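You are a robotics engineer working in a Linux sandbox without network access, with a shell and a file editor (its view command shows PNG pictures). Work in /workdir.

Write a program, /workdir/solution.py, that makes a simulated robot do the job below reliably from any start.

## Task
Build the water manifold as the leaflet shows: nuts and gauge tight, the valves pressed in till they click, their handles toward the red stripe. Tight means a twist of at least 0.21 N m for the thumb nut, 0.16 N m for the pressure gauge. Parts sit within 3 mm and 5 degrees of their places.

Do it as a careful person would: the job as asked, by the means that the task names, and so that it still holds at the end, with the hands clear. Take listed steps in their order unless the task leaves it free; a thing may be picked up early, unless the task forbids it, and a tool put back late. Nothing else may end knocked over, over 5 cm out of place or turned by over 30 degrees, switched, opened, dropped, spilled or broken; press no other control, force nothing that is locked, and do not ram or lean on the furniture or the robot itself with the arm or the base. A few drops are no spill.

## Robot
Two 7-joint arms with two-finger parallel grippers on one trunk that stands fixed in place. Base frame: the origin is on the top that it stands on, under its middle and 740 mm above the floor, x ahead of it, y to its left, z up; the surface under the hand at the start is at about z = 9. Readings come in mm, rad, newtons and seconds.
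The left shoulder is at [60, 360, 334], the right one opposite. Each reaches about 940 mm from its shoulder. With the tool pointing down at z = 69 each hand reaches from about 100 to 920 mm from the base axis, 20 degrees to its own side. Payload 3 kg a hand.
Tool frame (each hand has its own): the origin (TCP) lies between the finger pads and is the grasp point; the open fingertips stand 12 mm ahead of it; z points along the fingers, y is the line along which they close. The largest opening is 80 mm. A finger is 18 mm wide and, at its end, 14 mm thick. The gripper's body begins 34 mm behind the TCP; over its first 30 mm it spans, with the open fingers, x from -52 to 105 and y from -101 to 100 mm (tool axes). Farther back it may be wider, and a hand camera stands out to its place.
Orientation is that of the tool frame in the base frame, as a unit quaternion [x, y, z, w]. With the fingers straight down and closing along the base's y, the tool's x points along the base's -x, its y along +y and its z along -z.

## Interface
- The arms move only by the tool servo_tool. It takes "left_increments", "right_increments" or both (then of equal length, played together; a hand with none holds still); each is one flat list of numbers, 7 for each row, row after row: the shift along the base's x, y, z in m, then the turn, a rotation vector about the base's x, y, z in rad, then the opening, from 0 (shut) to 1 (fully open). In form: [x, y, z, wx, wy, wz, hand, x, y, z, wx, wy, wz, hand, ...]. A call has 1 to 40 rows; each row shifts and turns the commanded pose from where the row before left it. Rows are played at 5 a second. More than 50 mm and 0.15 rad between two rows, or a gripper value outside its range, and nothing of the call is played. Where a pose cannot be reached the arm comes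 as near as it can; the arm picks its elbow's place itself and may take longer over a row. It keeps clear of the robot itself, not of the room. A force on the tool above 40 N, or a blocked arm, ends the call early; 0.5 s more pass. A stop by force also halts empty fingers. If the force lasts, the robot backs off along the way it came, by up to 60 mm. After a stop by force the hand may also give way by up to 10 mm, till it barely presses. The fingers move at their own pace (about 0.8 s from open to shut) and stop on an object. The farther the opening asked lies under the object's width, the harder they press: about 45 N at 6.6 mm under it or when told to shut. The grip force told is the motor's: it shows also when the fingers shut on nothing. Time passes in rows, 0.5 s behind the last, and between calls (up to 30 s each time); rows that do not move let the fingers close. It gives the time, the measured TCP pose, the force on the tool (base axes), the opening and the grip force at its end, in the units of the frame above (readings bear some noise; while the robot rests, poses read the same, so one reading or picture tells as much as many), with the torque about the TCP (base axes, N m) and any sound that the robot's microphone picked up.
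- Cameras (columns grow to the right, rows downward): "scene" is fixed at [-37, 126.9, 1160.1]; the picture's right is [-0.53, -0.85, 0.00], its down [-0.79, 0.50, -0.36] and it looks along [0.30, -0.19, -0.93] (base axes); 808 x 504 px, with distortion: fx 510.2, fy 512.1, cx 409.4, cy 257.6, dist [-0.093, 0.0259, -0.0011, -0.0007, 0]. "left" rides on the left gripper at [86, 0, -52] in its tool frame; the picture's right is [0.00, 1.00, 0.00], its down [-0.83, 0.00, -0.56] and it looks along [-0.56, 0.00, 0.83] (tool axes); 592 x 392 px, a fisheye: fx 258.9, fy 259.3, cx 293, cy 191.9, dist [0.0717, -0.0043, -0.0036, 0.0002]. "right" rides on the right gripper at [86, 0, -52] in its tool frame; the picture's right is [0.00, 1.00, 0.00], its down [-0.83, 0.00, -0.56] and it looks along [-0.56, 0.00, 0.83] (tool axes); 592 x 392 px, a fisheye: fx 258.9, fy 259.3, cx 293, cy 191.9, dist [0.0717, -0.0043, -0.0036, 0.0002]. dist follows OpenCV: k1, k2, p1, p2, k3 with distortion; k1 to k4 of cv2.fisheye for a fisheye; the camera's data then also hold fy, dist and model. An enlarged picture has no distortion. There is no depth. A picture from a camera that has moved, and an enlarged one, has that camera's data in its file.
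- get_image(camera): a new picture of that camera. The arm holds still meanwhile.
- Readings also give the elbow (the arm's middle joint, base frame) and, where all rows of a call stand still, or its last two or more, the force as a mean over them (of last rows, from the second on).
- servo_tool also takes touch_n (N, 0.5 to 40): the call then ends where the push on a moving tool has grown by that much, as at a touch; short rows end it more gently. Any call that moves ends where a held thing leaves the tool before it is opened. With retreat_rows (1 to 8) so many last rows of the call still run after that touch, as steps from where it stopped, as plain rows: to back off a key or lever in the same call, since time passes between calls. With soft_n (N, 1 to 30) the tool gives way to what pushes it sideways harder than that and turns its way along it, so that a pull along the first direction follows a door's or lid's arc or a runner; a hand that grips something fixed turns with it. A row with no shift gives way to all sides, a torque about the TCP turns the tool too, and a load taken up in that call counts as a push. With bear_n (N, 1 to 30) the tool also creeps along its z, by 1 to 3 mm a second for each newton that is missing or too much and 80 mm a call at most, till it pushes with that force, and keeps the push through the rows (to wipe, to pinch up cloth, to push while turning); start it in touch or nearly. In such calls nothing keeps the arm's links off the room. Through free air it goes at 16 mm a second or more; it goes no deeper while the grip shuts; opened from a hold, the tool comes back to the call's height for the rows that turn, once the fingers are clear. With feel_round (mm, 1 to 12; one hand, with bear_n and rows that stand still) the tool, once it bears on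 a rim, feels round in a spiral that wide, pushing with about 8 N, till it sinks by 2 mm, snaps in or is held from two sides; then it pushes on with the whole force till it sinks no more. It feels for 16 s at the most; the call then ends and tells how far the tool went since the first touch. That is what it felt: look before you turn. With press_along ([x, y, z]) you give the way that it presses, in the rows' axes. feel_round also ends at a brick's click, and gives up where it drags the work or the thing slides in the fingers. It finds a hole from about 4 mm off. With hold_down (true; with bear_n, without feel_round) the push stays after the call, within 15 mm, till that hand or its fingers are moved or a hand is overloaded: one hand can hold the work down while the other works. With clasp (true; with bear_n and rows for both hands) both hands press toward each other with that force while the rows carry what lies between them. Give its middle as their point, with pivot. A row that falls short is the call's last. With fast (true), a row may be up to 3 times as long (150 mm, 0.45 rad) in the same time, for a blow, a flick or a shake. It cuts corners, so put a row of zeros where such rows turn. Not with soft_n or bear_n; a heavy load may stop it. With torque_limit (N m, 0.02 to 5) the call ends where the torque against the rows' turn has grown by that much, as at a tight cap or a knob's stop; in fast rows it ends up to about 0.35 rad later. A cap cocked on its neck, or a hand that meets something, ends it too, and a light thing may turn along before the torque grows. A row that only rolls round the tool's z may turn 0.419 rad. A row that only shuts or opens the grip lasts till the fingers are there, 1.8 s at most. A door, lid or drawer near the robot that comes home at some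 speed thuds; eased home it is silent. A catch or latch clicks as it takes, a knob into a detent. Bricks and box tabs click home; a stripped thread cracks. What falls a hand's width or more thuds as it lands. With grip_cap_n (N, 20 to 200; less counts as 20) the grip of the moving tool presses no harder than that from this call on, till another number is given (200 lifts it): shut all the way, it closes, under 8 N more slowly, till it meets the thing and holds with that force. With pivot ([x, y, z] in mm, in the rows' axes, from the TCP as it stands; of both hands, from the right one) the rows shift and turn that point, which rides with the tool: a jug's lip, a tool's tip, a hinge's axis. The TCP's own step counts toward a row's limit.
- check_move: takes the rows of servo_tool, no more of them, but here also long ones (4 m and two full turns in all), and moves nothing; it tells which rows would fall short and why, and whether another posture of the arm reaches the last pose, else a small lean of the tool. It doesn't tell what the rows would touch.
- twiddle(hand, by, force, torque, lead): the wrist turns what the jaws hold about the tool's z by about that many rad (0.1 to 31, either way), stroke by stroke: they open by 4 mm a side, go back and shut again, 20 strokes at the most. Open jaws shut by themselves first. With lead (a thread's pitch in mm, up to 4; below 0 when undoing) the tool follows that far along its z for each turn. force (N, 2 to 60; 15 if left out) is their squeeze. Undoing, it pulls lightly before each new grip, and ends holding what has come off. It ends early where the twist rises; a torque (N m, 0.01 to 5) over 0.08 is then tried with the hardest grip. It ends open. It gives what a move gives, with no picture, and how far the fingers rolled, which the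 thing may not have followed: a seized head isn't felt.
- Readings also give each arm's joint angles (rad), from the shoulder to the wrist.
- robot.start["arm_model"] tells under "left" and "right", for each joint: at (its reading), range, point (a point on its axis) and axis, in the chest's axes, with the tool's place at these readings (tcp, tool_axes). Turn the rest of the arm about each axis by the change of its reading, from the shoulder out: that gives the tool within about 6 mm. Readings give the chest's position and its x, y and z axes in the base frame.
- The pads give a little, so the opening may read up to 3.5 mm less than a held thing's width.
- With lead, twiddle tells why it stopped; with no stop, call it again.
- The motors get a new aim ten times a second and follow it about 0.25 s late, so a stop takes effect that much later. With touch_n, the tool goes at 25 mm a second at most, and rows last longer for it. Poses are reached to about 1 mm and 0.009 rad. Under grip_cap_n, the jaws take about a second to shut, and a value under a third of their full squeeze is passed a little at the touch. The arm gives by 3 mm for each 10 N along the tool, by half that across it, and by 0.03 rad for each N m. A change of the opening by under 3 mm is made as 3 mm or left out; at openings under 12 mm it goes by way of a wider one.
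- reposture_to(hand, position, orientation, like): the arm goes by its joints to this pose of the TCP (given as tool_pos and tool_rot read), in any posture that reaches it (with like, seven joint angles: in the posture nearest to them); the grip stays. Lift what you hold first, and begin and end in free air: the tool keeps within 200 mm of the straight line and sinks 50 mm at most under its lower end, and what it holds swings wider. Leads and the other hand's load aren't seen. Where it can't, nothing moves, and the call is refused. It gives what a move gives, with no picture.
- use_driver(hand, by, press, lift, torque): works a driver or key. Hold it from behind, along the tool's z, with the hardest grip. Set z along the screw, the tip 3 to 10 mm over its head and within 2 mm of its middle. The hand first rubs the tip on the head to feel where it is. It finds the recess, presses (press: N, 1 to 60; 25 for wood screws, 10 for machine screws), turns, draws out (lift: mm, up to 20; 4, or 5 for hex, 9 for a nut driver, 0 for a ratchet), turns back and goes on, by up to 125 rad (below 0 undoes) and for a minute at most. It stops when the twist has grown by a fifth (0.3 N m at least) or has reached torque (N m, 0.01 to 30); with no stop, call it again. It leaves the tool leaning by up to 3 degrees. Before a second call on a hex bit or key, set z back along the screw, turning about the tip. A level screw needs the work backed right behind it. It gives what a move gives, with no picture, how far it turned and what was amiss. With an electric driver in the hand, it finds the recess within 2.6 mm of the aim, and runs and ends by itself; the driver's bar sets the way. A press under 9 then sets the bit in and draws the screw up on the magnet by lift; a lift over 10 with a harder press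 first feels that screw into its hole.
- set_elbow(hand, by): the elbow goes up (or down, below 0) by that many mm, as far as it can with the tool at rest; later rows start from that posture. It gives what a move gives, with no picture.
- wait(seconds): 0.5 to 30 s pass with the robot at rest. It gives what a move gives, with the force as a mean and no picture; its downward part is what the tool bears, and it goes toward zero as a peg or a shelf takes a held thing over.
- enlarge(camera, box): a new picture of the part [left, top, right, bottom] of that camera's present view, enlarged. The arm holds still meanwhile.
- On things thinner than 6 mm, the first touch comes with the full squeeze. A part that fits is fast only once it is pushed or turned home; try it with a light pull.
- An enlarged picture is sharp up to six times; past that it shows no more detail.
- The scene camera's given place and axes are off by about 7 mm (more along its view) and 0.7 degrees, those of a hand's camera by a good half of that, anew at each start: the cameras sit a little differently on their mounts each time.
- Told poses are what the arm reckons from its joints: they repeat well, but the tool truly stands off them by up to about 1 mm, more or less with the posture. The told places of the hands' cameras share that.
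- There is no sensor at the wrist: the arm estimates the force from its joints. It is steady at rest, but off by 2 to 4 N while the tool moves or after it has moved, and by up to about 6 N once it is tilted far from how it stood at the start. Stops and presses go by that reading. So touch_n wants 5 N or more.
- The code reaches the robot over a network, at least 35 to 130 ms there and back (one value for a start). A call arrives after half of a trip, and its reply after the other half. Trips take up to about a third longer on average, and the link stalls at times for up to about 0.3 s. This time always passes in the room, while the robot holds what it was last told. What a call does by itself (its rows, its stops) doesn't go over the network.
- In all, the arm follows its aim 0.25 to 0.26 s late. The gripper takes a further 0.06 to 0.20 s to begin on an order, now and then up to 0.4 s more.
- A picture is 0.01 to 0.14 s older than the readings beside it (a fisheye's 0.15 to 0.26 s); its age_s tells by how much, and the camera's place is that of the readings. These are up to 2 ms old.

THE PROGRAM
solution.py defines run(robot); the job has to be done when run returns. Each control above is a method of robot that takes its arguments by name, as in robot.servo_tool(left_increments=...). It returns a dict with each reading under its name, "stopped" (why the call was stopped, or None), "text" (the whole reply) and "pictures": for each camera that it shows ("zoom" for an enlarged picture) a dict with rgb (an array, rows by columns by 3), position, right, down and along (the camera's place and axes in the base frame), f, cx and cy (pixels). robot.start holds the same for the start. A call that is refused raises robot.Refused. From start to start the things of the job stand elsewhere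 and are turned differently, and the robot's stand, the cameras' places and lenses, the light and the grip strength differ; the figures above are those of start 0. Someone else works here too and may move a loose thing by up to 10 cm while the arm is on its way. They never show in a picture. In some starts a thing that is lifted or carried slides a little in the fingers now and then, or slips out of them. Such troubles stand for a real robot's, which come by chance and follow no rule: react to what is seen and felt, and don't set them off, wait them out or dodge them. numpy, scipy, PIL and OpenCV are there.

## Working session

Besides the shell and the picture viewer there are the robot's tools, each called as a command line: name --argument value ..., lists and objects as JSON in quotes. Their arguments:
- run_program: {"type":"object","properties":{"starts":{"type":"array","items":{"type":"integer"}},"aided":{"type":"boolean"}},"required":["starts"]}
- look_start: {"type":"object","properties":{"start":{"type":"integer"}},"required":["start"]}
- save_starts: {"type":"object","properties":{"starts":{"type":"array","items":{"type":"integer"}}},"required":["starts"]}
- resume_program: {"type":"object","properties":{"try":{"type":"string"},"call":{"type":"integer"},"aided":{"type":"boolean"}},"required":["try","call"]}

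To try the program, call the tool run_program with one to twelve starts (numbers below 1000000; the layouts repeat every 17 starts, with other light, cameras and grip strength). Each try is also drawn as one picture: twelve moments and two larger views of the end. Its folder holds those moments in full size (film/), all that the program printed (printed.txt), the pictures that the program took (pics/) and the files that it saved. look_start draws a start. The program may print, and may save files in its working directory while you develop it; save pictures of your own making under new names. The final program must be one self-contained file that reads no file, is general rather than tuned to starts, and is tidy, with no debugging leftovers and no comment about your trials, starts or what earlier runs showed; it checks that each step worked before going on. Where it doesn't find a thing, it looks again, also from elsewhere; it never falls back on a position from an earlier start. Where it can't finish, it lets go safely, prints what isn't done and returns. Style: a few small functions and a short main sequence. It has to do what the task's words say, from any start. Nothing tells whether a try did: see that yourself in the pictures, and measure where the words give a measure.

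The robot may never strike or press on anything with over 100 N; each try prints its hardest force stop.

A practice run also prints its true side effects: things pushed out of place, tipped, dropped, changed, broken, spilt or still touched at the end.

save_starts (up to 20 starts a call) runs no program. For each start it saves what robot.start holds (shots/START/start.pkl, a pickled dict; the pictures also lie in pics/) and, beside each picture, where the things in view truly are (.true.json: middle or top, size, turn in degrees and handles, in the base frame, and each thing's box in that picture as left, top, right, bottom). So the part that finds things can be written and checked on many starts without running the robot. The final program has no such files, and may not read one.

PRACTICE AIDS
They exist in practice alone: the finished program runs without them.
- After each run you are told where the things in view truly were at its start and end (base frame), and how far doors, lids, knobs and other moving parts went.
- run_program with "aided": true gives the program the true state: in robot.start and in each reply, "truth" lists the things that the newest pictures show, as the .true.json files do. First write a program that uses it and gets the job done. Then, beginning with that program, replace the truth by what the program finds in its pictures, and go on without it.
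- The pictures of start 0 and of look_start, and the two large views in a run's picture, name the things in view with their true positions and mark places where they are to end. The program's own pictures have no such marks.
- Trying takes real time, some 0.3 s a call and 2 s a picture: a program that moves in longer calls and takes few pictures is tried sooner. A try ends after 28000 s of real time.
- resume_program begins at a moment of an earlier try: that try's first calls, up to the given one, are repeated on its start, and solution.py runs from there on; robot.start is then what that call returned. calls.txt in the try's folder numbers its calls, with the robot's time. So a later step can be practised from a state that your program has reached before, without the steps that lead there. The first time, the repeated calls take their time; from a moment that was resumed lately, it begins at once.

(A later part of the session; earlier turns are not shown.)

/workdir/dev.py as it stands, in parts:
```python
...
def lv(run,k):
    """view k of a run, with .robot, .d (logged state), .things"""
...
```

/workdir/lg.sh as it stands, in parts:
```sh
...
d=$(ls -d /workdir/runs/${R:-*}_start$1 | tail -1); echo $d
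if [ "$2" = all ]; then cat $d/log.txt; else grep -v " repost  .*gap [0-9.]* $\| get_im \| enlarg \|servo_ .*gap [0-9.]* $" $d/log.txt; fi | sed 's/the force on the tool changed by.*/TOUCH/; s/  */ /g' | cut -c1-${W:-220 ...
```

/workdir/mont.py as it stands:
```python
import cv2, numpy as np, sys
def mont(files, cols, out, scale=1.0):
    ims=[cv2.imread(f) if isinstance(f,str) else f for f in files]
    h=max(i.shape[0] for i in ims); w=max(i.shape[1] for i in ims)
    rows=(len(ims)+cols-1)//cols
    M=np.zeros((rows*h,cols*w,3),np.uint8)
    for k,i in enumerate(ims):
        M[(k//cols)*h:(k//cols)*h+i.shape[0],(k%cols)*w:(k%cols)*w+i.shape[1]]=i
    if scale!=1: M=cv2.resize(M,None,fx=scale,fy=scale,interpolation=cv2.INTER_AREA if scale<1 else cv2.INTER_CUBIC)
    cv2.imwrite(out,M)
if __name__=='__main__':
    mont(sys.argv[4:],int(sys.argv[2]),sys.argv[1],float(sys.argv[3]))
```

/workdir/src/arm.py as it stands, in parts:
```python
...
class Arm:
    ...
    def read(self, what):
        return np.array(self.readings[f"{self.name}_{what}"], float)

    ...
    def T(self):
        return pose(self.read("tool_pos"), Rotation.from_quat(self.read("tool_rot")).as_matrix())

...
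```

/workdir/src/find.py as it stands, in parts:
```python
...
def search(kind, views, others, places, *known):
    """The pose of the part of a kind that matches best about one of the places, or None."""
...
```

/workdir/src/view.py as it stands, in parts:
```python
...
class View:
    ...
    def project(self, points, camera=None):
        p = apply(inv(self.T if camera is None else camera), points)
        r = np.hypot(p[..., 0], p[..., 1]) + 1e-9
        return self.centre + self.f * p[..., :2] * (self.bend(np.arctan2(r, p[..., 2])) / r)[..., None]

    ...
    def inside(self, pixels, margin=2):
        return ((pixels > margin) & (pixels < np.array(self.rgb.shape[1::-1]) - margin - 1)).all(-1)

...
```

run_program --starts '[137,145,147,148,154,164,136,138,141,142,151,146]'

```text
start 137: the program ran to its end; ended at 1922 s after 766 calls; force stops 0; side effects: none; picture: runs/038_start137/film.png
truly, at the start (base frame, mm): hot water manifold middle [360.0, 647.0, 23.0], turned 0.0 degrees; cold water manifold middle [318.0, 548.0, 23.0], turned 14.0 degrees; clamp strap middle [190.0, 751.0, 9.0], turned 112.0 degrees; clamp strap middle [545.0, 765.0, 9.0], turned 158.0 degrees; hot outlet valve middle [516.0, 363.0, 12.0], turned 178.0 degrees; hot outlet valve middle [621.0, -57.0, 12.0], turned 73.0 degrees; hot outlet valve middle [426.0, -238.0, 12.0], turned 82.0 degrees; cold outlet valve middle [103.0, -45.0, 12.0], turned -164.0 degrees; cold outlet valve middle [354.0, 100.0, 34.0], turned -97.0 degrees; cold outlet valve middle [501.0, 198.0, 12.0], turned 133.0 degrees; thumb nut middle [374.0, 2.0, 30.0], turned -113.0 degrees; thumb nut middle [421.0, -68.0, 30.0], turned -121.0 degrees; pressure gauge middle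 [555.0, -107.0, 21.0], turned 1.0 degrees; manifold leaflet middle [703.0, 399.0, 133.0], turned -90.0 degrees
truly, at the end (base frame, mm): hot water manifold middle [295.0, 323.0, 49.0], turned -90.0 degrees; cold water manifold middle [385.0, 323.0, 49.0], turned -90.0 degrees; clamp strap middle [341.0, 444.0, 55.0], turned 90.0 degrees; clamp strap middle [339.0, 174.0, 55.0], turned 90.0 degrees; hot outlet valve middle [289.0, 402.0, 91.0], turned -90.0 degrees; hot outlet valve middle [290.0, 346.0, 91.0], turned -90.0 degrees; hot outlet valve middle [290.0, 290.0, 91.0], turned -90.0 degrees; cold outlet valve middle [380.0, 290.0, 91.0], turned -90.0 degrees; cold outlet valve middle [380.0, 345.0, 90.0], turned -90.0 degrees; cold outlet valve middle [380.0, 401.0, 90.0], turned -90.0 degrees; thumb nut middle [340.0, 445.0, 73.0], turned 73.0 degrees; thumb nut middle [340.0, 175.0, 73.0], turned -120.0 degrees; pressure gauge middle [385.0, 227.0, 85.0], turned 91.0 degrees; manifold leaflet middle [703.0, 399.0, 133.0], turned -90.0 degrees
Trouble: the nut has slipped out
Trouble: the blue valve was not where the fingers went
The manifold is built.

start 145: the program ran to its end; ended at 1939 s after 752 calls; force stops 0; side effects: none; picture: runs/038_start145/film.png
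truly, at the start (base frame, mm): hot water manifold middle [245.0, 680.0, 23.0], turned -6.0 degrees; cold water manifold middle [366.0, 575.0, 23.0], turned -3.0 degrees; clamp strap middle [513.0, 759.0, 9.0], turned -23.0 degrees; clamp strap middle [488.0, 344.0, 9.0], turned -168.0 degrees; hot outlet valve middle [583.0, -71.0, 12.0], turned -4.0 degrees; hot outlet valve middle [517.0, 173.0, 12.0], turned 166.0 degrees; hot outlet valve middle [163.0, -106.0, 12.0], turned 98.0 degrees; cold outlet valve middle [527.0, -198.0, 12.0], turned -63.0 degrees; cold outlet valve middle [185.0, -9.0, 12.0], turned 71.0 degrees; thumb nut middle [469.0, 9.0, 30.0], turned -91.0 degrees; thumb nut middle [382.0, -93.0, 30.0], turned -110.0 degrees; pressure gauge middle [229.0, 92.0, 21.0], turned 45.0 degrees; manifold leaflet middle [689.0, 304.0, 133.0], turned -88.0 degrees
truly, at the end (base frame, mm): hot water manifold middle [295.0, 322.0, 49.0], turned -90.0 degrees; cold water manifold middle [385.0, 323.0, 49.0], turned -90.0 degrees; clamp strap middle [340.0, 175.0, 55.0], turned -90.0 degrees; clamp strap middle [340.0, 445.0, 55.0], turned 90.0 degrees; hot outlet valve middle [289.0, 402.0, 91.0], turned -90.0 degrees; hot outlet valve middle [290.0, 346.0, 91.0], turned -90.0 degrees; hot outlet valve middle [290.0, 290.0, 91.0], turned -90.0 degrees; cold outlet valve middle [379.0, 290.0, 91.0], turned -90.0 degrees; cold outlet valve middle [380.0, 346.0, 91.0], turned -90.0 degrees; cold outlet valve middle [380.0, 402.0, 91.0], turned -90.0 degrees; thumb nut middle [340.0, 445.0, 73.0], turned 139.0 degrees; thumb nut middle [340.0, 175.0, 73.0], turned -139.0 degrees; pressure gauge middle [385.0, 227.0, 85.0], turned 77.0 degrees; manifold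 leaflet middle [689.0, 304.0, 133.0], turned -88.0 degrees
The manifold is built.

start 147: the program ran to its end; ended at 2152 s after 826 calls; force stops 0; side effects: none; picture: runs/038_start147/film.png
truly, at the start (base frame, mm): hot water manifold middle [203.0, 579.0, 23.0], turned 12.0 degrees; cold water manifold middle [530.0, 563.0, 23.0], turned -90.0 degrees; clamp strap middle [175.0, 693.0, 9.0], turned -100.0 degrees; clamp strap middle [388.0, 867.0, 9.0], turned 2.0 degrees; hot outlet valve middle [286.0, -196.0, 12.0], turned 13.0 degrees; hot outlet valve middle [413.0, 91.0, 28.0], turned -90.0 degrees; hot outlet valve middle [169.0, 70.0, 12.0], turned 73.0 degrees; cold outlet valve middle [402.0, -210.0, 12.0], turned -24.0 degrees; cold outlet valve middle [489.0, -165.0, 12.0], turned 155.0 degrees; cold outlet valve middle [277.0, 97.0, 12.0], turned 7.0 degrees; thumb nut middle [466.0, 11.0, 30.0], turned -72.0 degrees; thumb nut middle [486.0, -64.0, 30.0], turned -72.0 degrees; pressure gauge middle [572.0, -105.0, 21.0], turned -157.0 degrees; manifold leaflet middle [672.0, 323.0, 133.0], turned -91.0 degrees
truly, at the end (base frame, mm): hot water manifold middle [295.0, 323.0, 49.0], turned -90.0 degrees; cold water manifold middle [385.0, 323.0, 49.0], turned -90.0 degrees; clamp strap middle [340.0, 445.0, 55.0], turned -90.0 degrees; clamp strap middle [340.0, 175.0, 55.0], turned -89.0 degrees; hot outlet valve middle [290.0, 346.0, 91.0], turned -90.0 degrees; hot outlet valve middle [290.0, 290.0, 91.0], turned -90.0 degrees; hot outlet valve middle [290.0, 402.0, 91.0], turned -90.0 degrees; cold outlet valve middle [380.0, 346.0, 91.0], turned -90.0 degrees; cold outlet valve middle [380.0,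 290.0, 90.0], turned -90.0 degrees; cold outlet valve middle [380.0, 402.0, 91.0], turned -90.0 degrees; thumb nut middle [340.0, 445.0, 73.0], turned 160.0 degrees; thumb nut middle [340.0, 175.0, 73.0], turned -129.0 degrees; pressure gauge middle [385.0, 227.0, 85.0], turned -113.0 degrees
Trouble: the nut has slipped out
Trouble: the nut seems to have been moved
Trouble: the nut seems to have been moved
Trouble: the blue valve has slipped out
Trouble: the blue valve has slipped out
The manifold is built.

start 148: the program ran to its end; ended at 1869 s after 717 calls; force stops 0; side effects: none; picture: runs/038_start148/film.png
truly, at the start (base frame, mm): hot water manifold middle [491.0, 660.0, 23.0], turned 6.0 degrees; cold water manifold middle [269.0, 542.0, 23.0], turned 16.0 degrees; clamp strap middle [284.0, 852.0, 9.0], turned 111.0 degrees; clamp strap middle [497.0, 772.0, 9.0], turned -68.0 degrees; hot outlet valve middle [554.0, 186.0, 12.0], turned 171.0 degrees; hot outlet valve middle [598.0, -114.0, 12.0], turned 156.0 degrees; hot outlet valve middle [573.0, -12.0, 12.0], turned -143.0 degrees; cold outlet valve middle [102.0, 79.0, 12.0], turned -168.0 degrees; cold outlet valve middle [345.0, 95.0, 34.0], turned 43.0 degrees; cold outlet valve middle [204.0, -184.0, 12.0], turned 165.0 degrees; thumb nut middle [473.0, 10.0, 30.0], turned -56.0 degrees; thumb nut middle [463.0, -95.0, 30.0], turned -99.0 degrees; pressure gauge middle [260.0, 37.0, 21.0], turned 57.0 degrees; manifold leaflet middle [694.0, 287.0, 133.0], turned -89.0 degrees
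truly, at the end (base frame, mm): hot water manifold middle [295.0, 322.0, 49.0], turned -90.0 degrees; cold water manifold middle [385.0, 323.0, 49.0], turned -90.0 degrees; clamp strap middle [341.0, 444.0, 55.0], turned 90.0 degrees; clamp strap middle [339.0, 175.0, 55.0], turned -90.0 degrees; hot outlet valve middle [289.0, 401.0, 91.0], turned -93.0 degrees; hot outlet valve middle [290.0, 345.0, 91.0], turned -91.0 degrees; hot outlet valve middle [290.0, 290.0, 91.0], turned -90.0 degrees; cold outlet valve middle [380.0, 346.0, 91.0], turned -90.0 degrees; cold outlet valve middle [379.0, 290.0, 90.0], turned -90.0 degrees; cold outlet valve middle [380.0, 402.0, 91.0], turned -89.0 degrees; thumb nut middle [340.0, 175.0, 73.0], turned -79.0 degrees; thumb nut middle [340.0, 445.0, 73.0], turned 145.0 degrees; pressure gauge middle [385.0, 227.0, 85.0], turned -40.0 degrees
The manifold is built.

start 154: the program ran to its end; ended at 1979 s after 727 calls; force stops 0; side effects: none; picture: runs/038_start154/film.png
truly, at the start (base frame, mm): hot water manifold middle [360.0, 647.0, 23.0], turned 0.0 degrees; cold water manifold middle [318.0, 548.0, 23.0], turned 14.0 degrees; clamp strap middle [190.0, 751.0, 9.0], turned 112.0 degrees; clamp strap middle [545.0, 765.0, 9.0], turned 158.0 degrees; hot outlet valve middle [516.0, 363.0, 12.0], turned 178.0 degrees; hot outlet valve middle [621.0, -57.0, 12.0], turned 73.0 degrees; hot outlet valve middle [426.0, -238.0, 12.0], turned 82.0 degrees; cold outlet valve middle [354.0, 100.0, 34.0], turned -97.0 degrees; cold outlet valve middle [501.0, 198.0, 12.0], turned 133.0 degrees; thumb nut middle [374.0, 2.0, 30.0], turned -113.0 degrees; thumb nut middle [421.0, -68.0, 30.0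], turned -121.0 degrees; pressure gauge middle [555.0, -107.0, 21.0], turned 1.0 degrees; manifold leaflet middle [703.0, 399.0, 133.0], turned -90.0 degrees
truly, at the end (base frame, mm): hot water manifold middle [295.0, 322.0, 49.0], turned -90.0 degrees; cold water manifold middle [385.0, 323.0, 49.0], turned -90.0 degrees; clamp strap middle [341.0, 444.0, 55.0], turned 90.0 degrees; clamp strap middle [340.0, 175.0, 55.0], turned -90.0 degrees; hot outlet valve middle [290.0, 290.0, 91.0], turned -90.0 degrees; hot outlet valve middle [290.0, 345.0, 91.0], turned -90.0 degrees; hot outlet valve middle [289.0, 402.0, 91.0], turned -90.0 degrees; cold outlet valve middle [379.0, 290.0, 91.0], turned -90.0 degrees; cold outlet valve middle [379.0, 346.0, 91.0], turned -90.0 degrees; cold outlet valve middle [380.0, 402.0, 91.0], turned -90.0 degrees; thumb nut middle [340.0, 175.0, 73.0], turned -137.0 degrees; thumb nut middle [340.0, 445.0, 73.0], turned 125.0 degrees; pressure gauge middle [385.0, 227.0, 85.0], turned 101.0 degrees; manifold leaflet middle [703.0, 399.0, 133.0], turned -90.0 degrees
Trouble: the strap was not where the fingers went
The manifold is built.

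start 164: the program ran to its end; ended at 1966 s after 735 calls; force stops 0; side effects: none; picture: runs/038_start164/film.png
truly, at the start (base frame, mm): hot water manifold middle [203.0, 579.0, 23.0], turned 12.0 degrees; cold water manifold middle [530.0, 563.0, 23.0], turned -90.0 degrees; clamp strap middle [175.0, 693.0, 9.0], turned -100.0 degrees; clamp strap middle [388.0, 867.0, 9.0], turned 2.0 degrees; hot outlet valve middle [286.0, -196.0, 12.0], turned 13.0 degrees; hot outlet valve middle [413.0, 91.0, 28.0], turned -90.0 degrees; hot outlet valve middle [169.0, 70.0, 12.0], turned 73.0 degrees; cold outlet valve middle [402.0, -210.0, 12.0], turned -24.0 degrees; cold outlet valve middle [489.0, -165.0, 12.0], turned 155.0 degrees; cold outlet valve middle [277.0, 97.0, 12.0], turned 7.0 degrees; thumb nut middle [466.0, 11.0, 30.0], turned -72.0 degrees; thumb nut middle [486.0, -64.0, 30.0], turned -72.0 degrees; pressure gauge middle [572.0, -105.0, 21.0], turned -157.0 degrees; manifold leaflet middle [672.0, 323.0, 133.0], turned -91.0 degrees
truly, at the end (base frame, mm): hot water manifold middle [295.0, 322.0, 49.0], turned -90.0 degrees; cold water manifold middle [386.0, 323.0, 49.0], turned -90.0 degrees; clamp strap middle [341.0, 445.0, 55.0], turned -90.0 degrees; clamp strap middle [341.0, 175.0, 55.0], turned -90.0 degrees; hot outlet valve middle [289.0, 346.0, 91.0], turned -90.0 degrees; hot outlet valve middle [289.0, 290.0, 91.0], turned -90.0 degrees; hot outlet valve middle [289.0, 402.0, 91.0], turned -91.0 degrees; cold outlet valve middle [380.0, 346.0, 91.0], turned -90.0 degrees; cold outlet valve middle [380.0, 290.0, 91.0], turned -90.0 degrees; cold outlet valve middle [380.0, 402.0, 91.0], turned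 -90.0 degrees; thumb nut middle [340.0, 445.0, 73.0], turned 168.0 degrees; thumb nut middle [340.0, 175.0, 73.0], turned -82.0 degrees; pressure gauge middle [386.0, 227.0, 85.0], turned -101.0 degrees; manifold leaflet middle [672.0, 323.0, 133.0], turned -91.0 degrees
Trouble: the red bar seems to have been moved
The manifold is built.

start 136: the program ran to its end; ended at 3818 s after 1924 calls; force stops 0; side effects: none; picture: runs/038_start136/film.png
truly, at the start (base frame, mm): hot water manifold middle [370.0, 257.0, 23.0], turned -6.0 degrees; cold water manifold middle [205.0, 161.0, 23.0], turned -7.0 degrees; clamp strap middle [382.0, 422.0, 9.0], turned -145.0 degrees; clamp strap middle [527.0, 97.0, 9.0], turned 37.0 degrees; hot outlet valve middle [202.0, -362.0, 12.0], turned 67.0 degrees; hot outlet valve middle [191.0, -231.0, 12.0], turned -109.0 degrees; hot outlet valve middle [576.0, -316.0, 12.0], turned 119.0 degrees; cold outlet valve middle [210.0, -490.0, 12.0], turned -107.0 degrees; cold outlet valve middle [522.0, -194.0, 12.0], turned -159.0 degrees; cold outlet valve middle [578.0, -494.0, 12.0], turned -16.0 degrees; thumb nut middle [476.0, -390.0, 30.0], turned -97.0 degrees; thumb nut middle [382.0, -434.0, 30.0], turned -70.0 degrees; pressure gauge middle [542.0, -69.0, 21.0], turned -37.0 degrees; manifold leaflet middle [702.0, -41.0, 133.0], turned -89.0 degrees
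truly, at the end (base frame, mm): hot water manifold middle [295.0, -77.0, 49.0], turned -90.0 degrees; cold water manifold middle [385.0, -77.0, 49.0], turned -90.0 degrees; clamp strap middle [340.0, 45.0, 55.0], turned -90.0 degrees; clamp strap middle [340.0, -225.0, 55.0], turned -90.0 degrees; hot outlet valve middle [202.0, -362.0, 12.0], turned 67.0 degrees; hot outlet valve middle [191.0, -231.0, 12.0], turned -109.0 degrees; hot outlet valve middle [576.0, -316.0, 12.0], turned 119.0 degrees; cold outlet valve middle [210.0, -490.0, 12.0], turned -107.0 degrees; cold outlet valve middle [522.0, -194.0, 12.0], turned -159.0 degrees; cold outlet valve middle [578.0, -494.0, 12.0], turned -16.0 degrees; thumb nut middle [340.0, 45.0, 73.0], turned -76.0 degrees; thumb nut middle [340.0, -225.0, 73.0], turned 18.0 degrees; pressure gauge middle [583.0, 385.0, 25.0], turned 90.0 degrees; manifold leaflet middle [702.0, -41.0, 133.0], turned -89.0 degrees
Trouble: the gauge did not sit in its place
Trouble: no gauge is to be seen
Trouble: no gauge is to be seen
Trouble: no gauge is to be seen
Trouble: no gauge is to be seen
Trouble: no gauge is to be seen
Trouble: no gauge is to be seen
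Trouble: no gauge is to be seen
Trouble: no gauge is to be seen
Trouble: no gauge is to be seen
Trouble: no gauge is to be seen
Trouble: no gauge is to be seen
Trouble: no gauge is to be seen
Trouble: no gauge is to be seen
Trouble: no gauge is to be seen
Not done: gauge, blue valve, blue valve, blue valve, red valve, red valve, red valve

start 138: the program ran to its end; ended at 1867 s after 707 calls; force stops 0; side effects: none; picture: runs/038_start138/film.png
truly, at the start (base frame, mm): hot water manifold middle [295.0, 292.0, 23.0], turned -179.0 degrees; cold water manifold middle [308.0, 216.0, 23.0], turned -1.0 degrees; clamp strap middle [332.0, 498.0, 9.0], turned 84.0 degrees; clamp strap middle [585.0, 356.0, 9.0], turned -110.0 degrees; hot outlet valve middle [501.0, -257.0, 12.0], turned -30.0 degrees; hot outlet valve middle [459.0, -166.0, 18.0], turned -101.0 degrees; hot outlet valve middle [506.0, -401.0, 12.0], turned -104.0 degrees; cold outlet valve middle [518.0, -563.0, 12.0], turned -132.0 degrees; cold outlet valve middle [405.0, -543.0, 12.0], turned -57.0 degrees; cold outlet valve middle [521.0, -328.0, 12.0], turned -26.0 degrees; thumb nut middle [397.0, -331.0, 30.0], turned -98.0 degrees; thumb nut middle [403.0, -397.0, 30.0], turned -78.0 degrees; pressure gauge middle [224.0, -322.0, 21.0], turned -35.0 degrees; manifold leaflet middle [658.0, -52.0, 133.0], turned -88.0 degrees
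truly, at the end (base frame, mm): hot water manifold middle [245.0, -27.0, 49.0], turned -90.0 degrees; cold water manifold middle [336.0, -28.0, 49.0], turned -90.0 degrees; clamp strap middle [290.0, 94.0, 55.0], turned 90.0 degrees; clamp strap middle [290.0, -175.0, 55.0], turned 90.0 degrees; hot outlet valve middle [240.0, 52.0, 91.0], turned -90.0 degrees; hot outlet valve middle [240.0, -60.0, 91.0], turned -90.0 degrees; hot outlet valve middle [240.0, -4.0, 91.0], turned -90.0 degrees; cold outlet valve middle [330.0, -61.0, 90.0], turned -90.0 degrees; cold outlet valve middle [330.0, 51.0, 90.0], turned -90.0 degrees; cold outlet valve middle [330.0, -4.0, 91.0], turned -90.0 degrees; thumb nut middle [290.0, -175.0, 73.0], turned -141.0 degrees; thumb nut middle [290.0, 95.0, 73.0], turned 4.0 degrees; pressure gauge middle [336.0, -124.0, 85.0], turned 28.0 degrees
The manifold is built.

start 141: the program ran to its end; ended at 2009 s after 741 calls; force stops 0; side effects: none; picture: runs/038_start141/film.png
truly, at the start (base frame, mm): hot water manifold middle [539.0, 334.0, 23.0], turned -13.0 degrees; cold water manifold middle [287.0, 56.0, 23.0], turned 0.0 degrees; clamp strap middle [300.0, 197.0, 9.0], turned -50.0 degrees; clamp strap middle [518.0, -35.0, 9.0], turned -128.0 degrees; hot outlet valve middle [519.0, -680.0, 12.0], turned -9.0 degrees; hot outlet valve middle [487.0, -312.0, 12.0], turned 41.0 degrees; hot outlet valve middle [551.0, -393.0, 12.0], turned -105.0 degrees; cold outlet valve middle [305.0, -717.0, 12.0], turned 156.0 degrees; cold outlet valve middle [202.0, -428.0, 12.0], turned 42.0 degrees; thumb nut middle [462.0, -456.0, 30.0], turned -74.0 degrees; thumb nut middle [468.0, -550.0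, 30.0], turned -63.0 degrees; pressure gauge middle [521.0, -166.0, 21.0], turned 131.0 degrees; manifold leaflet middle [698.0, -263.0, 133.0], turned -92.0 degrees
truly, at the end (base frame, mm): hot water manifold middle [295.0, -177.0, 49.0], turned -90.0 degrees; cold water manifold middle [385.0, -177.0, 49.0], turned -90.0 degrees; clamp strap middle [340.0, -55.0, 55.0], turned -90.0 degrees; clamp strap middle [339.0, -324.0, 55.0], turned 90.0 degrees; hot outlet valve middle [289.0, -154.0, 91.0], turned -91.0 degrees; hot outlet valve middle [289.0, -210.0, 91.0], turned -90.0 degrees; hot outlet valve middle [289.0, -98.0, 91.0], turned -91.0 degrees; cold outlet valve middle [379.0, -98.0, 90.0], turned -90.0 degrees; cold outlet valve middle [379.0, -210.0, 91.0], turned -90.0 degrees; cold outlet valve middle [379.0, -154.0, 91.0], turned -91.0 degrees; thumb nut middle [340.0, -325.0, 73.0], turned 139.0 degrees; thumb nut middle [340.0, -55.0, 73.0], turned -18.0 degrees; pressure gauge middle [385.0, -273.0, 85.0], turned 100.0 degrees; manifold leaflet middle [698.0, -263.0, 133.0], turned -92.0 degrees
Trouble: the blue valve lay in a tight spot
The manifold is built.

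start 142: the program ran to its end; ended at 2029 s after 772 calls; force stops 0; side effects: none; picture: runs/038_start142/film.png
truly, at the start (base frame, mm): hot water manifold middle [424.0, 422.0, 23.0], turned 3.0 degrees; cold water manifold middle [394.0, 351.0, 23.0], turned 3.0 degrees; clamp strap middle [328.0, 629.0, 9.0], turned 142.0 degrees; clamp strap middle [685.0, 505.0, 9.0], turned 74.0 degrees; hot outlet valve middle [469.0, -38.0, 12.0], turned -106.0 degrees; hot outlet valve middle [605.0, -248.0, 12.0], turned -144.0 degrees; hot outlet valve middle [225.0, -233.0, 12.0], turned 64.0 degrees; cold outlet valve middle [197.0, 101.0, 12.0], turned 61.0 degrees; cold outlet valve middle [549.0, -24.0, 12.0], turned -52.0 degrees; cold outlet valve middle [537.0, 111.0, 12.0], turned -63.0 degrees; thumb nut middle [462.0, -215.0, 30.0], turned -106.0 degrees; thumb nut middle [464.0, -294.0, 30.0], turned -103.0 degrees; pressure gauge middle [517.0, -371.0, 21.0], turned 69.0 degrees; manifold leaflet middle [708.0, 105.0, 133.0], turned -90.0 degrees
truly, at the end (base frame, mm): hot water manifold middle [295.0, 122.0, 49.0], turned -90.0 degrees; cold water manifold middle [386.0, 123.0, 49.0], turned -90.0 degrees; clamp strap middle [340.0, 244.0, 55.0], turned 90.0 degrees; clamp strap middle [341.0, -25.0, 55.0], turned -90.0 degrees; hot outlet valve middle [289.0, 90.0, 91.0], turned -90.0 degrees; hot outlet valve middle [289.0, 145.0, 91.0], turned -90.0 degrees; hot outlet valve middle [289.0, 202.0, 91.0], turned -91.0 degrees; cold outlet valve middle [380.0, 202.0, 91.0], turned -90.0 degrees; cold outlet valve middle [380.0, 146.0, 91.0], turned -90.0 degrees; cold outlet valve middle [380.0, 90.0, 91.0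], turned -90.0 degrees; thumb nut middle [340.0, -25.0, 73.0], turned -108.0 degrees; thumb nut middle [340.0, 245.0, 73.0], turned -83.0 degrees; pressure gauge middle [386.0, 27.0, 85.0], turned 64.0 degrees
Trouble: the red bar seems to have been moved
Trouble: the red valve has slipped out
The manifold is built.

start 151: the program ran to its end; ended at 1807 s after 703 calls; force stops 0; side effects: none; picture: runs/038_start151/film.png
truly, at the start (base frame, mm): hot water manifold middle [307.0, 276.0, 23.0], turned 9.0 degrees; cold water manifold middle [341.0, 161.0, 23.0], turned -1.0 degrees; clamp strap middle [390.0, 413.0, 9.0], turned -134.0 degrees; clamp strap middle [633.0, 314.0, 9.0], turned 15.0 degrees; hot outlet valve middle [508.0, -149.0, 12.0], turned -63.0 degrees; hot outlet valve middle [442.0, -291.0, 34.0], turned 111.0 degrees; hot outlet valve middle [472.0, -635.0, 12.0], turned 50.0 degrees; cold outlet valve middle [583.0, -383.0, 12.0], turned 40.0 degrees; cold outlet valve middle [167.0, -574.0, 12.0], turned 147.0 degrees; cold outlet valve middle [351.0, -595.0, 12.0], turned -30.0 degrees; thumb nut middle [455.0, -437.0, 30.0], turned -100.0 degrees; thumb nut middle [373.0, -491.0, 30.0], turned -82.0 degrees; pressure gauge middle [340.0, -296.0, 21.0], turned -54.0 degrees; manifold leaflet middle [687.0, -71.0, 133.0], turned -94.0 degrees
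truly, at the end (base frame, mm): hot water manifold middle [295.0, -77.0, 49.0], turned -90.0 degrees; cold water manifold middle [386.0, -78.0, 49.0], turned -90.0 degrees; clamp strap middle [340.0, 44.0, 55.0], turned -90.0 degrees; clamp strap middle [340.0, -225.0, 55.0], turned -90.0 degrees; hot outlet valve middle [289.0, -54.0, 91.0], turned -90.0 degrees; hot outlet valve middle [289.0, -110.0, 91.0], turned -90.0 degrees; hot outlet valve middle [289.0, 2.0, 91.0], turned -90.0 degrees; cold outlet valve middle [380.0, -55.0, 90.0], turned -90.0 degrees; cold outlet valve middle [380.0, -111.0, 91.0], turned -90.0 degrees; cold outlet valve middle [380.0, 1.0, 90.0], turned -91.0 degrees; thumb nut middle [340.0, -225.0, 73.0], turned -162.0 degrees; thumb nut middle [340.0, 45.0, 73.0], turned -53.0 degrees; pressure gauge middle [386.0, -174.0, 85.0], turned -53.0 degrees
Trouble: the red valve seems to have been moved
The manifold is built.

start 146: the program ran to its end; ended at 2067 s after 828 calls; force stops 0; side effects: none; picture: runs/038_start146/film.png
truly, at the start (base frame, mm): hot water manifold middle [439.0, 570.0, 23.0], turned 2.0 degrees; cold water manifold middle [377.0, 449.0, 23.0], turned -14.0 degrees; clamp strap middle [479.0, 692.0, 9.0], turned 112.0 degrees; clamp strap middle [132.0, 692.0, 9.0], turned 84.0 degrees; hot outlet valve middle [163.0, 37.0, 12.0], turned -37.0 degrees; hot outlet valve middle [158.0, -88.0, 12.0], turned 49.0 degrees; hot outlet valve middle [208.0, -274.0, 12.0], turned -72.0 degrees; cold outlet valve middle [512.0, 37.0, 12.0], turned 49.0 degrees; cold outlet valve middle [651.0, -123.0, 12.0], turned -66.0 degrees; cold outlet valve middle [251.0, -91.0, 12.0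], turned 61.0 degrees; thumb nut middle [462.0, -149.0, 30.0], turned -89.0 degrees; thumb nut middle [413.0, -196.0, 30.0], turned -84.0 degrees; pressure gauge middle [525.0, -263.0, 21.0], turned 18.0 degrees; manifold leaflet middle [682.0, 236.0, 133.0], turned -94.0 degrees
truly, at the end (base frame, mm): hot water manifold middle [295.0, 222.0, 49.0], turned -90.0 degrees; cold water manifold middle [385.0, 223.0, 49.0], turned -90.0 degrees; clamp strap middle [340.0, 344.0, 55.0], turned -90.0 degrees; clamp strap middle [341.0, 76.0, 55.0], turned 90.0 degrees; hot outlet valve middle [289.0, 302.0, 91.0], turned -90.0 degrees; hot outlet valve middle [290.0, 189.0, 91.0], turned -89.0 degrees; hot outlet valve middle [289.0, 245.0, 91.0], turned -90.0 degrees; cold outlet valve middle [380.0, 247.0, 91.0], turned -90.0 degrees; cold outlet valve middle [380.0, 190.0, 91.0], turned -90.0 degrees; cold outlet valve middle [379.0, 302.0, 91.0], turned -90.0 degrees; thumb nut middle [340.0, 75.0, 73.0], turned -95.0 degrees; thumb nut middle [340.0, 345.0, 73.0], turned -79.0 degrees; pressure gauge middle [386.0, 127.0, 85.0], turned 20.0 degrees
Trouble: the blue bar has slipped out
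Trouble: the strap was not where the fingers went
Trouble: the gauge seems to have been moved
Trouble: the red valve has slid in the fingers
Trouble: the red valve has slipped out
The manifold is built.
```

```bash
cd /workdir; grep -l "leant\|passed its limit" runs/038_*/log.txt; f=runs/038_start136/log.txt; a=$(grep -n "# pick gauge" $f | head -1 | cut -d: -f1); b=$(grep -n "TROUBLE" $f | head -1 | cut -d: -f1); sed -n "${a},${b}p" $f | grep -v " repost .*gap [0-9.]* $" | sed 's/  */ /g; s/the force on the tool changed by.*/TOUCH/' | cut -c1-230; grep "# search gauge" $f | sed 's/  */ /g' | head -14
```

```text
 # pick gauge left 62 [ 0. 0. 31.] [ 0. 0. -1.] [ 0. 0. -1.]
348 984s/1757 L enlarg {'box': [219, 137, 345, 262]} [540.6 -69. 91.2] F [ 0.5 -0.7 1.1] gap 62.0 73
 # last look [ 1.28 -0.6 0.42] [-0. 0. -8.76] q 0.77 
349 986s/1760 L servo_ {'touch_n': 8} d=[ 1.5 -0.62 -39.8 ] [542.4 -70. 51.3] F [1.1 0. 1.4] gap 62.0 
350 988s/1761 L servo_ {'touch_n': 8} d=[ -0.29 0.39 -19.9 ] [542.3 -69.3 31.4] F [1.6 0.4 0.7] gap 62.0 
351 989s/1763 L servo_ d=[0. 0. 0.] [542.3 -69.4 30.9] F [ 0.7 -1.1 0.8] gap 49.6 
352 991s/1764 L servo_ {'touch_n': 15} d=[ 0. 0. 15.] [542.3 -69.6 46.3] F [ 0.2 -0.3 1.2] gap 49.6 
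353 994s/1769 L servo_ {'touch_n': 20} d=[ 0.13 0.11 58.26] [542.2 -69.6 104.1] F [-0.5 -1.2 -0.6] gap 49.6 
355 995s/1771 L get_im [542.2 -69.6 104.5] F [ 0.3 -0.3 -1.3] gap 49.6 74
 # hold gauge [-0.05 -0.34 0.02] [-0.01 0.05 -0. ] q 0.86 
359 1000s/1779 L get_im [ 385.4 -173.8 149.3] F [ 2. 0. -1.9] gap 49.6 75
 # hold gauge [-0.04 -0.02 -0.08] [-0. -0.02 0. ] q 0.84 
 # aim [0.04 0.58 0.04] q 0.58
360 1002s/1784 L servo_ {'touch_n': 8} d=[ -0.06 0.82 -36.57] [ 385.4 -172.6 112.3] F [ 0. -1.3 -0.8] gap 49.6 
362 1004s/1788 L get_im [ 385.4 -172.6 112.6] F [ 0. -1. -0.4] gap 49.6 76
 # hold gauge [-0.11 -0.02 -0.11] [-0. -0. 0.] q 0.81 
 # aim [-0.11 0.61 0.09] q 0.81
363 1005s/1790 L servo_ {'touch_n': 8} d=[-0.14 -0.26 -6.93] [ 385.3 -172.5 105.5] F [ 0.9 -0.1 -1.8] gap 49.6 
364 1006s/1793 L servo_ {'touch_n': 6} d=[-0.04 -0.36 -9.33] [ 385.3 -172.9 100.9] F [ 0.9 -0.6 -0.8] gap 49.2 stopped in row 4 (left hand): TOUCH
 # left [ 0.04 -0.04 6.23]
365 1011s/1806 L servo_ {'pivot': [-0.6060181012383055, -0.22323730130383979, -0.0], 'bear_n': 6, 'torque_limit': 0.2} d=[0. 0. 0.] [ 385.3 -175.8 98.8] F [ 1.6 -2.5 8.5] gap 49.2 
366 1014s/1812 L servo_ {'touch_n': 9} d=[0. 0. 6.] [ 384.7 -174.3 100.8] F [ 1.2 -2.9 -1.9] gap 49.2 
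 # pull None [-0.6 1.5 2. ]
367 1015s/1815 L servo_ {'touch_n': 6} d=[ 0.6 -1.5 -2. ] [ 385.1 -175.2 99.1] F [ 1. -2.7 1.4] gap 49.2 
368 1017s/1818 L servo_ d=[0. 0. 0.] [ 385.2 -175.1 98.2] F [-0.4 -0.7 0.5] gap 57.2 
369 1018s/1819 L servo_ {'touch_n': 8} d=[-0.51 1.98 0. ] [ 384.6 -173.7 98.5] F [ 1.5 -0.1 0.2] gap 57.2 
370 1022s/1824 L twiddl {'by': 17.243379755087645, 'lead': 1.35, 'torque': 0.27} [ 384.7 -173.6 98.5] F [ 1. -0.2 0.1] gap 0.0 fingers rolled: 0.0 | strokes: 0 | stopped: the jaws are shut, and hold nothing
 # left [-0.56 -0.74 3.83]
371 1024s/1828 L twiddl {'by': 17.243379755087645, 'lead': 1.35, 'torque': 0.27} [ 384.7 -173.6 98.5] F [ 1. -0.3 -0.3] gap 0.0 fingers rolled: 0.0 | strokes: 0 | stopped: the jaws are shut, and hold nothing
 # left [-0.56 -0.74 3.83]
372 1026s/1832 L twiddl {'by': 17.243379755087645, 'lead': 1.35, 'torque': 0.27} [ 384.6 -173.6 98.5] F [ 1. -0.2 0.3] gap 0.0 fingers rolled: 0.0 | strokes: 0 | stopped: the jaws are shut, and hold nothing
 # left [-0.66 -0.74 3.83]
373 1028s/1836 L twiddl {'by': 17.243379755087645, 'lead': 1.35, 'torque': 0.27} [ 384.7 -173.6 98.5] F [ 1.1 -0.3 0. ] gap 0.0 fingers rolled: 0.0 | strokes: 0 | stopped: the jaws are shut, and hold nothing
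 # left [-0.56 -0.74 3.83]
374 1030s/1841 L twiddl {'by': 17.243379755087645, 'lead': 1.35, 'torque': 0.27} [ 384.6 -173.6 98.5] F [ 1.2 -0.3 0.1] gap 0.0 fingers rolled: 0.0 | strokes: 0 | stopped: the jaws are shut, and hold nothing
 # left [-0.66 -0.74 3.83]
375 1032s/1845 L twiddl {'by': 17.243379755087645, 'lead': 1.35, 'torque': 0.27} [ 384.6 -173.6 98.5] F [ 1. -0.1 0. ] gap 0.0 fingers rolled: 0.0 | strokes: 0 | stopped: the jaws are shut, and hold nothing
 # left [-0.66 -0.74 3.83]
376 1034s/1849 L servo_ d=[0. 0. 0.] [ 384.7 -173.4 98.4] F [ 1.6 -0.2 -0.2] gap 56.2 
377 1037s/1852 L servo_ {'touch_n': 20} d=[ 0.09 -0.07 60. ] [ 383.8 -173.2 158.5] F [ 0.5 -1.6 -2. ] gap 56.2 
379 1038s/1855 L get_im [ 384.1 -173.3 158.2] F [ 0.2 -1.2 -1.7] gap 56.2 77
383 1045s/1863 R get_im [ 426.3 -177.3 205.5] F [ 1.2 1.8 -0.1] gap 43.2 78
 # sits gauge [-0.61 -2.6 7.03] [ 0.06 -0.04 0. ] q 0.14 
 # TROUBLE the gauge did not sit in its place
 # search gauge [540.95 -70. 20.9 ] [-0. 0. 1.] score 1.40 
 # search gauge [541.17 -69.76 20.88] [0. 0. 1.] score 1.27 
 # search gauge [540.84 -69.01 20.88] [-0. 0. 1.] score 1.43 
 # search gauge [ 348.4 -180.82 37.11] [ 0.71 -0. 0.71] score 0.47 
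 # search gauge [ 538.14 -183.38 42.05] [-0.85 0.15 0.5 ] score 0.01 
 # search gauge [ 207.75 -322.22 31. ] [-0.66 -0.14 0.74] score 0.05 
 # search gauge [ 350.21 -169.24 39.19] [0. 0. 1.] score 0.29 
 # search gauge [ 313.52 -211.53 37.07] [0.71 0. 0.71] score -0.34 
 # search gauge [ 319.27 -227.04 34.48] [-0.08 -0. 1. ] score -0.08 
 # search gauge [ 510.59 -192.87 58.25] [ 0.56 -0.62 -0.54] score 0.09 
 # search gauge [314.5 54.83 36.87] [ 0.71 -0. 0.71] score -0.04 
 # search gauge [ 199.91 -259.81 20.96] [-0. -0. 1.] score -0.01 
 # search gauge [316.56 33.68 36.92] [ 0.71 -0. 0.71] score 0.02 
 # search gauge [305.3 61.99 54.65] [-0.86 0.5 0.03] score -0.33 
```

```bash
cd /workdir && export OMP_NUM_THREADS=1 OPENBLAS_NUM_THREADS=1 && cat > thr.py <<'E'
import glob,re,sys
import numpy as np
for run in sorted(sum((glob.glob(f'runs/{r}_*') for r in sys.argv[2:]),[])):
    L=open(run+'/log.txt').read().split('\n')
    for i,l in enumerate(L):
        if '# pull' in l:
            name=next(x for x in L[i::-1] if '# hold' in x).split()[2]
            if name!=sys.argv[1]: continue
            P=lambda x:np.array(re.search(r'\[([^\]]*)\] F',x)[1].split(),float)
            F=lambda x:np.array(re.search(r'F \[([^\]]*)\]',x)[1].split(),float)
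            left=re.search(r'\[([^\]]*)\]',L[i-3])[1].split()
            tw=next(x for x in L[i:] if 'twiddl' in x)
            print(run[5:8]+run[14:],L[i-1].split()[2],'left',left[2],'feel' if 'feel' in L[i-3] else '','swivel',(P(L[i-2])-P(L[i-4])).round(1),'stop' if 'stopped' in L[i-2] else '','pull','T' if 'force' in l else '-',l.split()[-1].strip(']') or l.split()[-2],F(L[i-1])[2],re.search(r'rolled: (\S+)',tw)[1])
E
python3 thr.py gauge 034 037 038 | sed 's/  */ /g'; cat > a_.py <<'E'
from dev import *
run='runs/038_start136'; ims=[]
for k in range(77,110):
    v=lv(run,k); P=np.array([583,385,25.]); u=v.project(P[None])[0]
    if v.inside(u,20) and norm(v.T[:3,3]-P)<520 and len(ims)<6:
        print(k,v.T[:3,3],u); im=cv2.getRectSubPix(v.rgb[...,::-1].copy(),(100,100),tuple(u)); ims.append(cv2.resize(im,None,fx=3,fy=3))
top=np.hstack([lv(run,k).rgb[...,::-1] for k in (76,77)]); bot=np.hstack(ims[:4])
cv2.imwrite('/tmp/a.png',np.vstack([top,bot[:,:1184]]))
E
python3 a_.py
```

```text
034101 R left 4.55 swivel [-0.8 2. -0.6] pull - 0.1 -1.0 16.232
034101 R left 0. swivel [-0.9 -1. -0.3] stop pull T 0.1 -1.6 0.017
034101 R left 0. swivel [-0.1 0.5 -0.1] stop pull T 0. -1.0 0.035
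034101 R left 0. swivel [ 0.2 -0.2 -0.1] stop pull T 0. 0.3 0.035
034101 R left 0. swivel [ 0. 1.3 -0.1] stop pull T 0. -0.7 0.017
034103 R left 3.77 swivel [-1.1 1.2 -0.8] pull T 0. 2.0 14.277
034103 R left 0. swivel [0.1 0.2 0.1] stop pull T 0. 1.5 0.017
034103 R left 0. swivel [ 0.1 -0.3 0.3] stop pull T 0. 1.1 0.017
034105 L left 5.79 swivel [-0.3 0.5 -0.5] pull T 0. 1.0 15.917
034107 L left 4.11 swivel [-0.2 -0.8 -0.5] pull - 0.1 -7.7 16.057
034107 L left 0. swivel [ 0.6 -0.4 0.2] stop pull T 0. -0.7 0.017
034107 L left 0. swivel [ 1. -0.2 0. ] stop pull T 0. -0.9 0.017
034107 L left 0. swivel [1.1 0.6 0.1] stop pull T 0. -0.4 0.035
034110 R left 5.5 swivel [-0.6 2.2 -0.5] pull T 0. 0.1 16.057
034111 R left 4.91 swivel [-1. -0.1 -0.8] pull - 0.1 -6.1 16.581
034111 R left 0. swivel [ 0. -0.9 -0.1] stop pull T 0. 0.5 0.017
034111 R left 0. swivel [ 0.2 -0.9 0.6] stop pull T 0.1 0.2 0.017
034111 R left 0. swivel [ 0.1 -1. 1. ] stop pull T 0. -0.6 0.035
034113 R left 5.14 feel swivel [-0.5 0.7 -0.5] pull T 0. 2.2 15.743
034113 R left 0. swivel [-1. -0.8 0.1] stop pull T 0. 2.8 0.017
034114 R left 4.08 swivel [-1.3 1.1 -0.5] pull - 0. -5.7 15.743
034114 R left 0. swivel [-0.5 -0.3 0.2] stop pull T 0. -2.5 0.035
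03494 R left 3.9 swivel [-0.3 0.3 -0.5] pull - 0. -5.6 15.743
03494 R left 0. swivel [0. 1. 0.1] stop pull T 0. 0.1 0.035
03498 R left 5.48 swivel [-1. 0.5 -0.4] pull T 0. -1.7 16.074
03499 L left 5.03 swivel [-0.2 1. -0.5] pull T 0. 1.8 16.057
037115 R left 5.6 swivel [-0.4 0.3 -1.7] pull T 0. -2.0 16.092
037116 R left 4.96 swivel [-0.9 2.2 -0.2] pull T 0.1 -0.7 16.057
037118 R left 6.86 swivel [-0.2 0.2 -0.7] pull - 0.1 0.5 16.232
037120 R left 4.86 swivel [-0.2 0.1 -0.4] pull T 0. -0.5 15.743
037122 L left 4.6 swivel [ 0.2 -1.6 -0.6] pull T 0. 2.4 15.917
037123 R left 4.2 swivel [-0.9 1.9 -0.6] pull T 0. 1.7 15.289
037126 L left 4.38 swivel [ 0. -0.1 0. ] stop pull T 0. -1.1 18.326
037127 R left 4.51 swivel [ 0.1 -0.2 -0.3] stop pull T 0. -0.5 16.93
037128 R left 5.24 swivel [-0.1 0.2 -0.5] pull - 0. -7.0 15.725
037129 R left 4.95 swivel [-0.1 0. -0.5] pull - 0. -9.2 15.917
037130 R left 5.22 swivel [-1.5 1.2 -0.7] pull - 0.1 -7.7 15.743
037131 R left 4.04 swivel [ 0.3 -0.3 -0.5] pull T 0. 1.8 14.137
038136 L left 6.23 swivel [ 0. -2.9 -2.1] pull - 2. -1.9 0.0
038137 R left 4.97 swivel [-0.6 0. -0.4] stop pull T 0. 1.3 16.616
038138 L left 4.55 swivel [-0.3 -1.8 -0.6] pull T 0. -0.9 16.232
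038141 L left 5.14 swivel [-0.1 -1.1 -0.2] pull - 0. -7.4 16.057
038142 R left 4.56 swivel [-0.4 0.8 -0.4] pull T 0. -0.2 15.551
038145 R left 4.29 swivel [-0.7 1.1 -0.3] pull - 0.1 -7.7 15.743
038146 R left 5.14 swivel [-0.3 0.9 -0.5] pull - 0. -8.7 16.232
038147 R left 4.59 swivel [-1.3 1. -0.3] pull - 0. -5.5 15.743
038148 R left 5.24 swivel [-2.2 1.5 -0.7] pull - 0.1 -0.9 15.743
038151 L left 4.88 swivel [ 0. -0.4 -0.5] pull T 0. 2.0 16.057
038154 R left 5.58 swivel [-0.1 0. 0. ] stop pull T 0. -2.6 17.663
038164 R left 5. swivel [-1.5 1.3 -0.4] pull T 0. 0.7 15.743
89 [581.99 381.73 375.1 ] [292.45 159.23]
90 [301.66 385.77 375.1 ] [396.07 306.21]
99 [500.46 328.64 375.09] [364.05 171.23]
100 [218.45 330.77 375.28] [383.37 356.59]
109 [502.66 332.27 375.39] [351.18 124.93]
```

View /tmp/a.png

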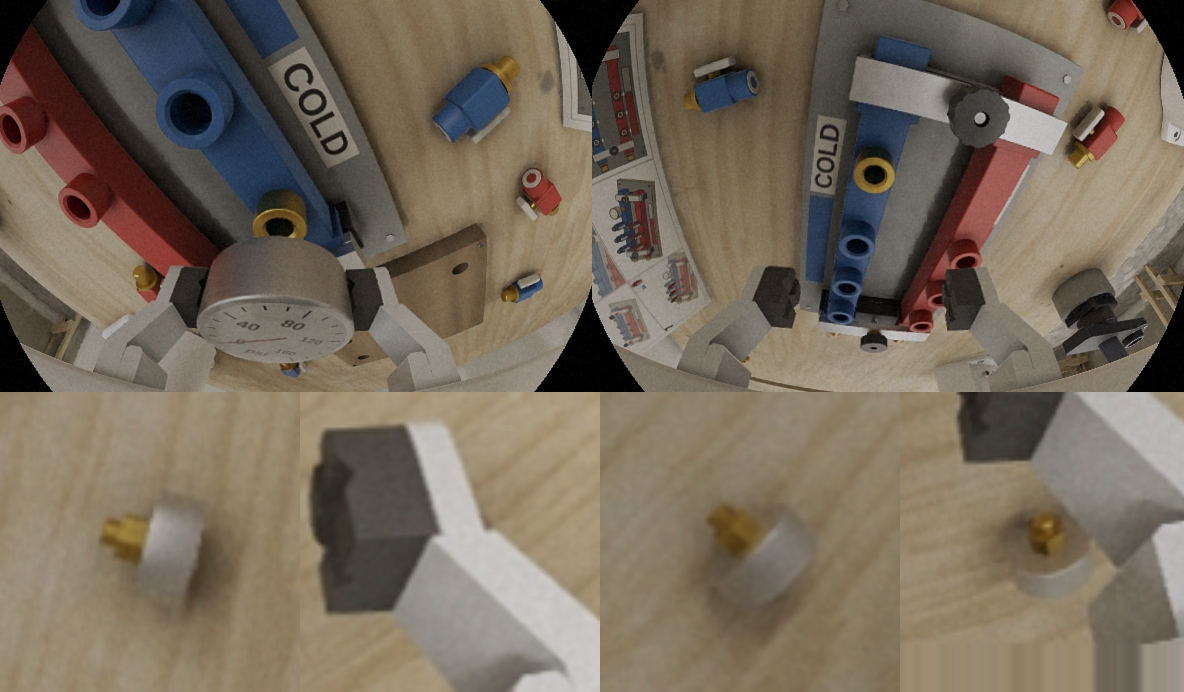

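```bash
cd /workdir && python3 thr.py nut 037 038 | sed 's/  */ /g; s/swivel//'
```

```text
037115 R left 7.84  [0. 0. 0.] stop pull T 0. -1.4 18.675
037115 L left 7.91  [ 0.2 1.8 -0.5] pull T 0. -0.4 16.232
037116 R left 7.52  [-0.1 -0.1 -0.4] pull T 0. 0.2 16.406
037116 L left 7.93  [ 0.3 2.3 -0.7] pull T 0. 0.3 16.232
037118 R left 8.19 feel  [-0.4 0. -0.6] pull T -0.1 -0.8 16.232
037118 L left 7.85 feel  [ 0.1 0.7 -0.3] pull T 0. 0.1 16.057
037120 L left 7.78  [-0.2 -0.1 -0.5] pull T 0. 0.1 15.882
037120 R left 8.16 feel  [ 0.8 -0.4 -0.3] pull T 0. 0.0 16.581
037122 R left 7.47  [ 0.3 0. -0.2] stop pull T 0. -2.0 18.151
037122 L left 7.49  [-0.1 0.5 -0.5] pull T 0. 1.8 16.406
037123 R left 7.82  [-0.8 0.8 -0.6] pull T 0. 0.4 16.581
037123 R left 7.48 feel  [ 0.1 1. -0.5] pull T 0. 0.7 15.533
037126 R left 7.26 feel  [ 0.8 -0.7 -0.4] pull - 0. -5.7 16.581
037126 R left 8.04  [ 0. 0.1 -0.5] pull T 0. -2.6 15.533
037127 R left 7.83 feel  [-0.3 0.5 -0.1] stop pull T 0. -2.1 17.977
037127 L left 7.77  [ 0. -0.2 -0.2] stop pull T 0. -1.2 17.104
037128 L left 7.68  [ 1.2 0.4 -0.6] pull T 0. -1.2 15.882
037128 R left 7.28  [-0.5 0.4 -0.5] pull T 0.1 0.5 16.581
037129 R left 7.27  [ 0.2 -0.1 -0.5] pull - 0. -4.9 16.232
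037129 L left 7.74  [-0.2 0.4 -0.2] stop pull T 0. -0.2 17.279
037130 L left 7.51 feel  [ 0.3 0.1 -0.5] pull T 0. 2.8 15.882
037130 R left 8.47  [-1.1 0.7 -0.5] pull T 0. 2.0 16.581
037131 L left 7.79  [ 0.3 0.1 -0.7] pull T 0. -3.4 15.882
037131 R left 8.25  [0.1 0. 0. ] stop pull T 0. 2.1 18.85
038136 R left 8.31  [-0.2 0.5 -0.9] pull T 0. -0.1 16.406
038136 L left 7.37 feel  [ 0.2 -0.4 -0.2] stop pull T 0. -0.6 17.628
038137 L left 7.92  [0. 0. 0.] stop pull T 0. -0.1 18.151
038137 R left 7.97  [ 0.3 0. -0.2] stop pull T 0. 2.4 17.977
038138 R left 7.62  [ 0.3 0.1 -0.1] stop pull T 0. 0.1 18.5
038138 L left 7.6 feel  [ 0. 1.7 -0.5] pull T 0.1 1.4 16.232
038141 R left 7.7  [-0.9 2. -0.7] pull T 0. -0.3 15.882
038141 R left 7.88 feel  [ 0.7 -2.3 -0.6] pull T 0. 1.6 16.057
038142 R left 6.2 feel  [-0.4 0. -0.2] stop pull T 0. 0.2 17.802
038142 L left 8.34 feel  [ 0.3 -0.9 -0.6] pull T 0. 0.7 16.755
038145 L left 7.79  [-0.9 -0.4 -0.5] pull T 0. -0.4 15.882
038145 R left 8.38  [-0.5 0. -0.2] stop pull T 0. -1.0 18.151
038146 R left 8.05  [ 0. 0. -0.5] pull - 0. -4.9 16.232
038146 R left 7.96  [ 0.1 -0.1 -0.8] pull T 0. -2.6 16.755
038147 L left 7.78  [ 0.2 0.1 -0.5] pull T 0. -1.7 15.882
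038147 R left 7.89  [-0.5 0.1 -0.6] pull T 0. 0.1 16.581
038148 L left 7.67  [0. 0.1 0. ] stop pull T 0. -0.3 18.151
038148 R left 8.21  [ 1.3 -0.9 -0.3] pull - 0. -6.3 16.581
038151 R left 7.28  [-0.8 1.9 -0.8] pull T 0.1 -0.9 16.406
038151 L left 8.01 feel  [-0.6 -2.4 -0.7] pull T 0.1 0.4 16.232
038154 L left 7.68  [-0.1 0. -0.5] pull T 0. -0.4 15.882
038154 R left 8.32  [ 0.5 -0.5 -0.5] pull T 0. -2.4 16.581
038164 L left 7.17  [0. 0. 0.] stop pull T 0. -2.2 18.151
038164 R left 8.06  [-0.1 0. -0.1] stop pull T 0. 1.3 18.5
```

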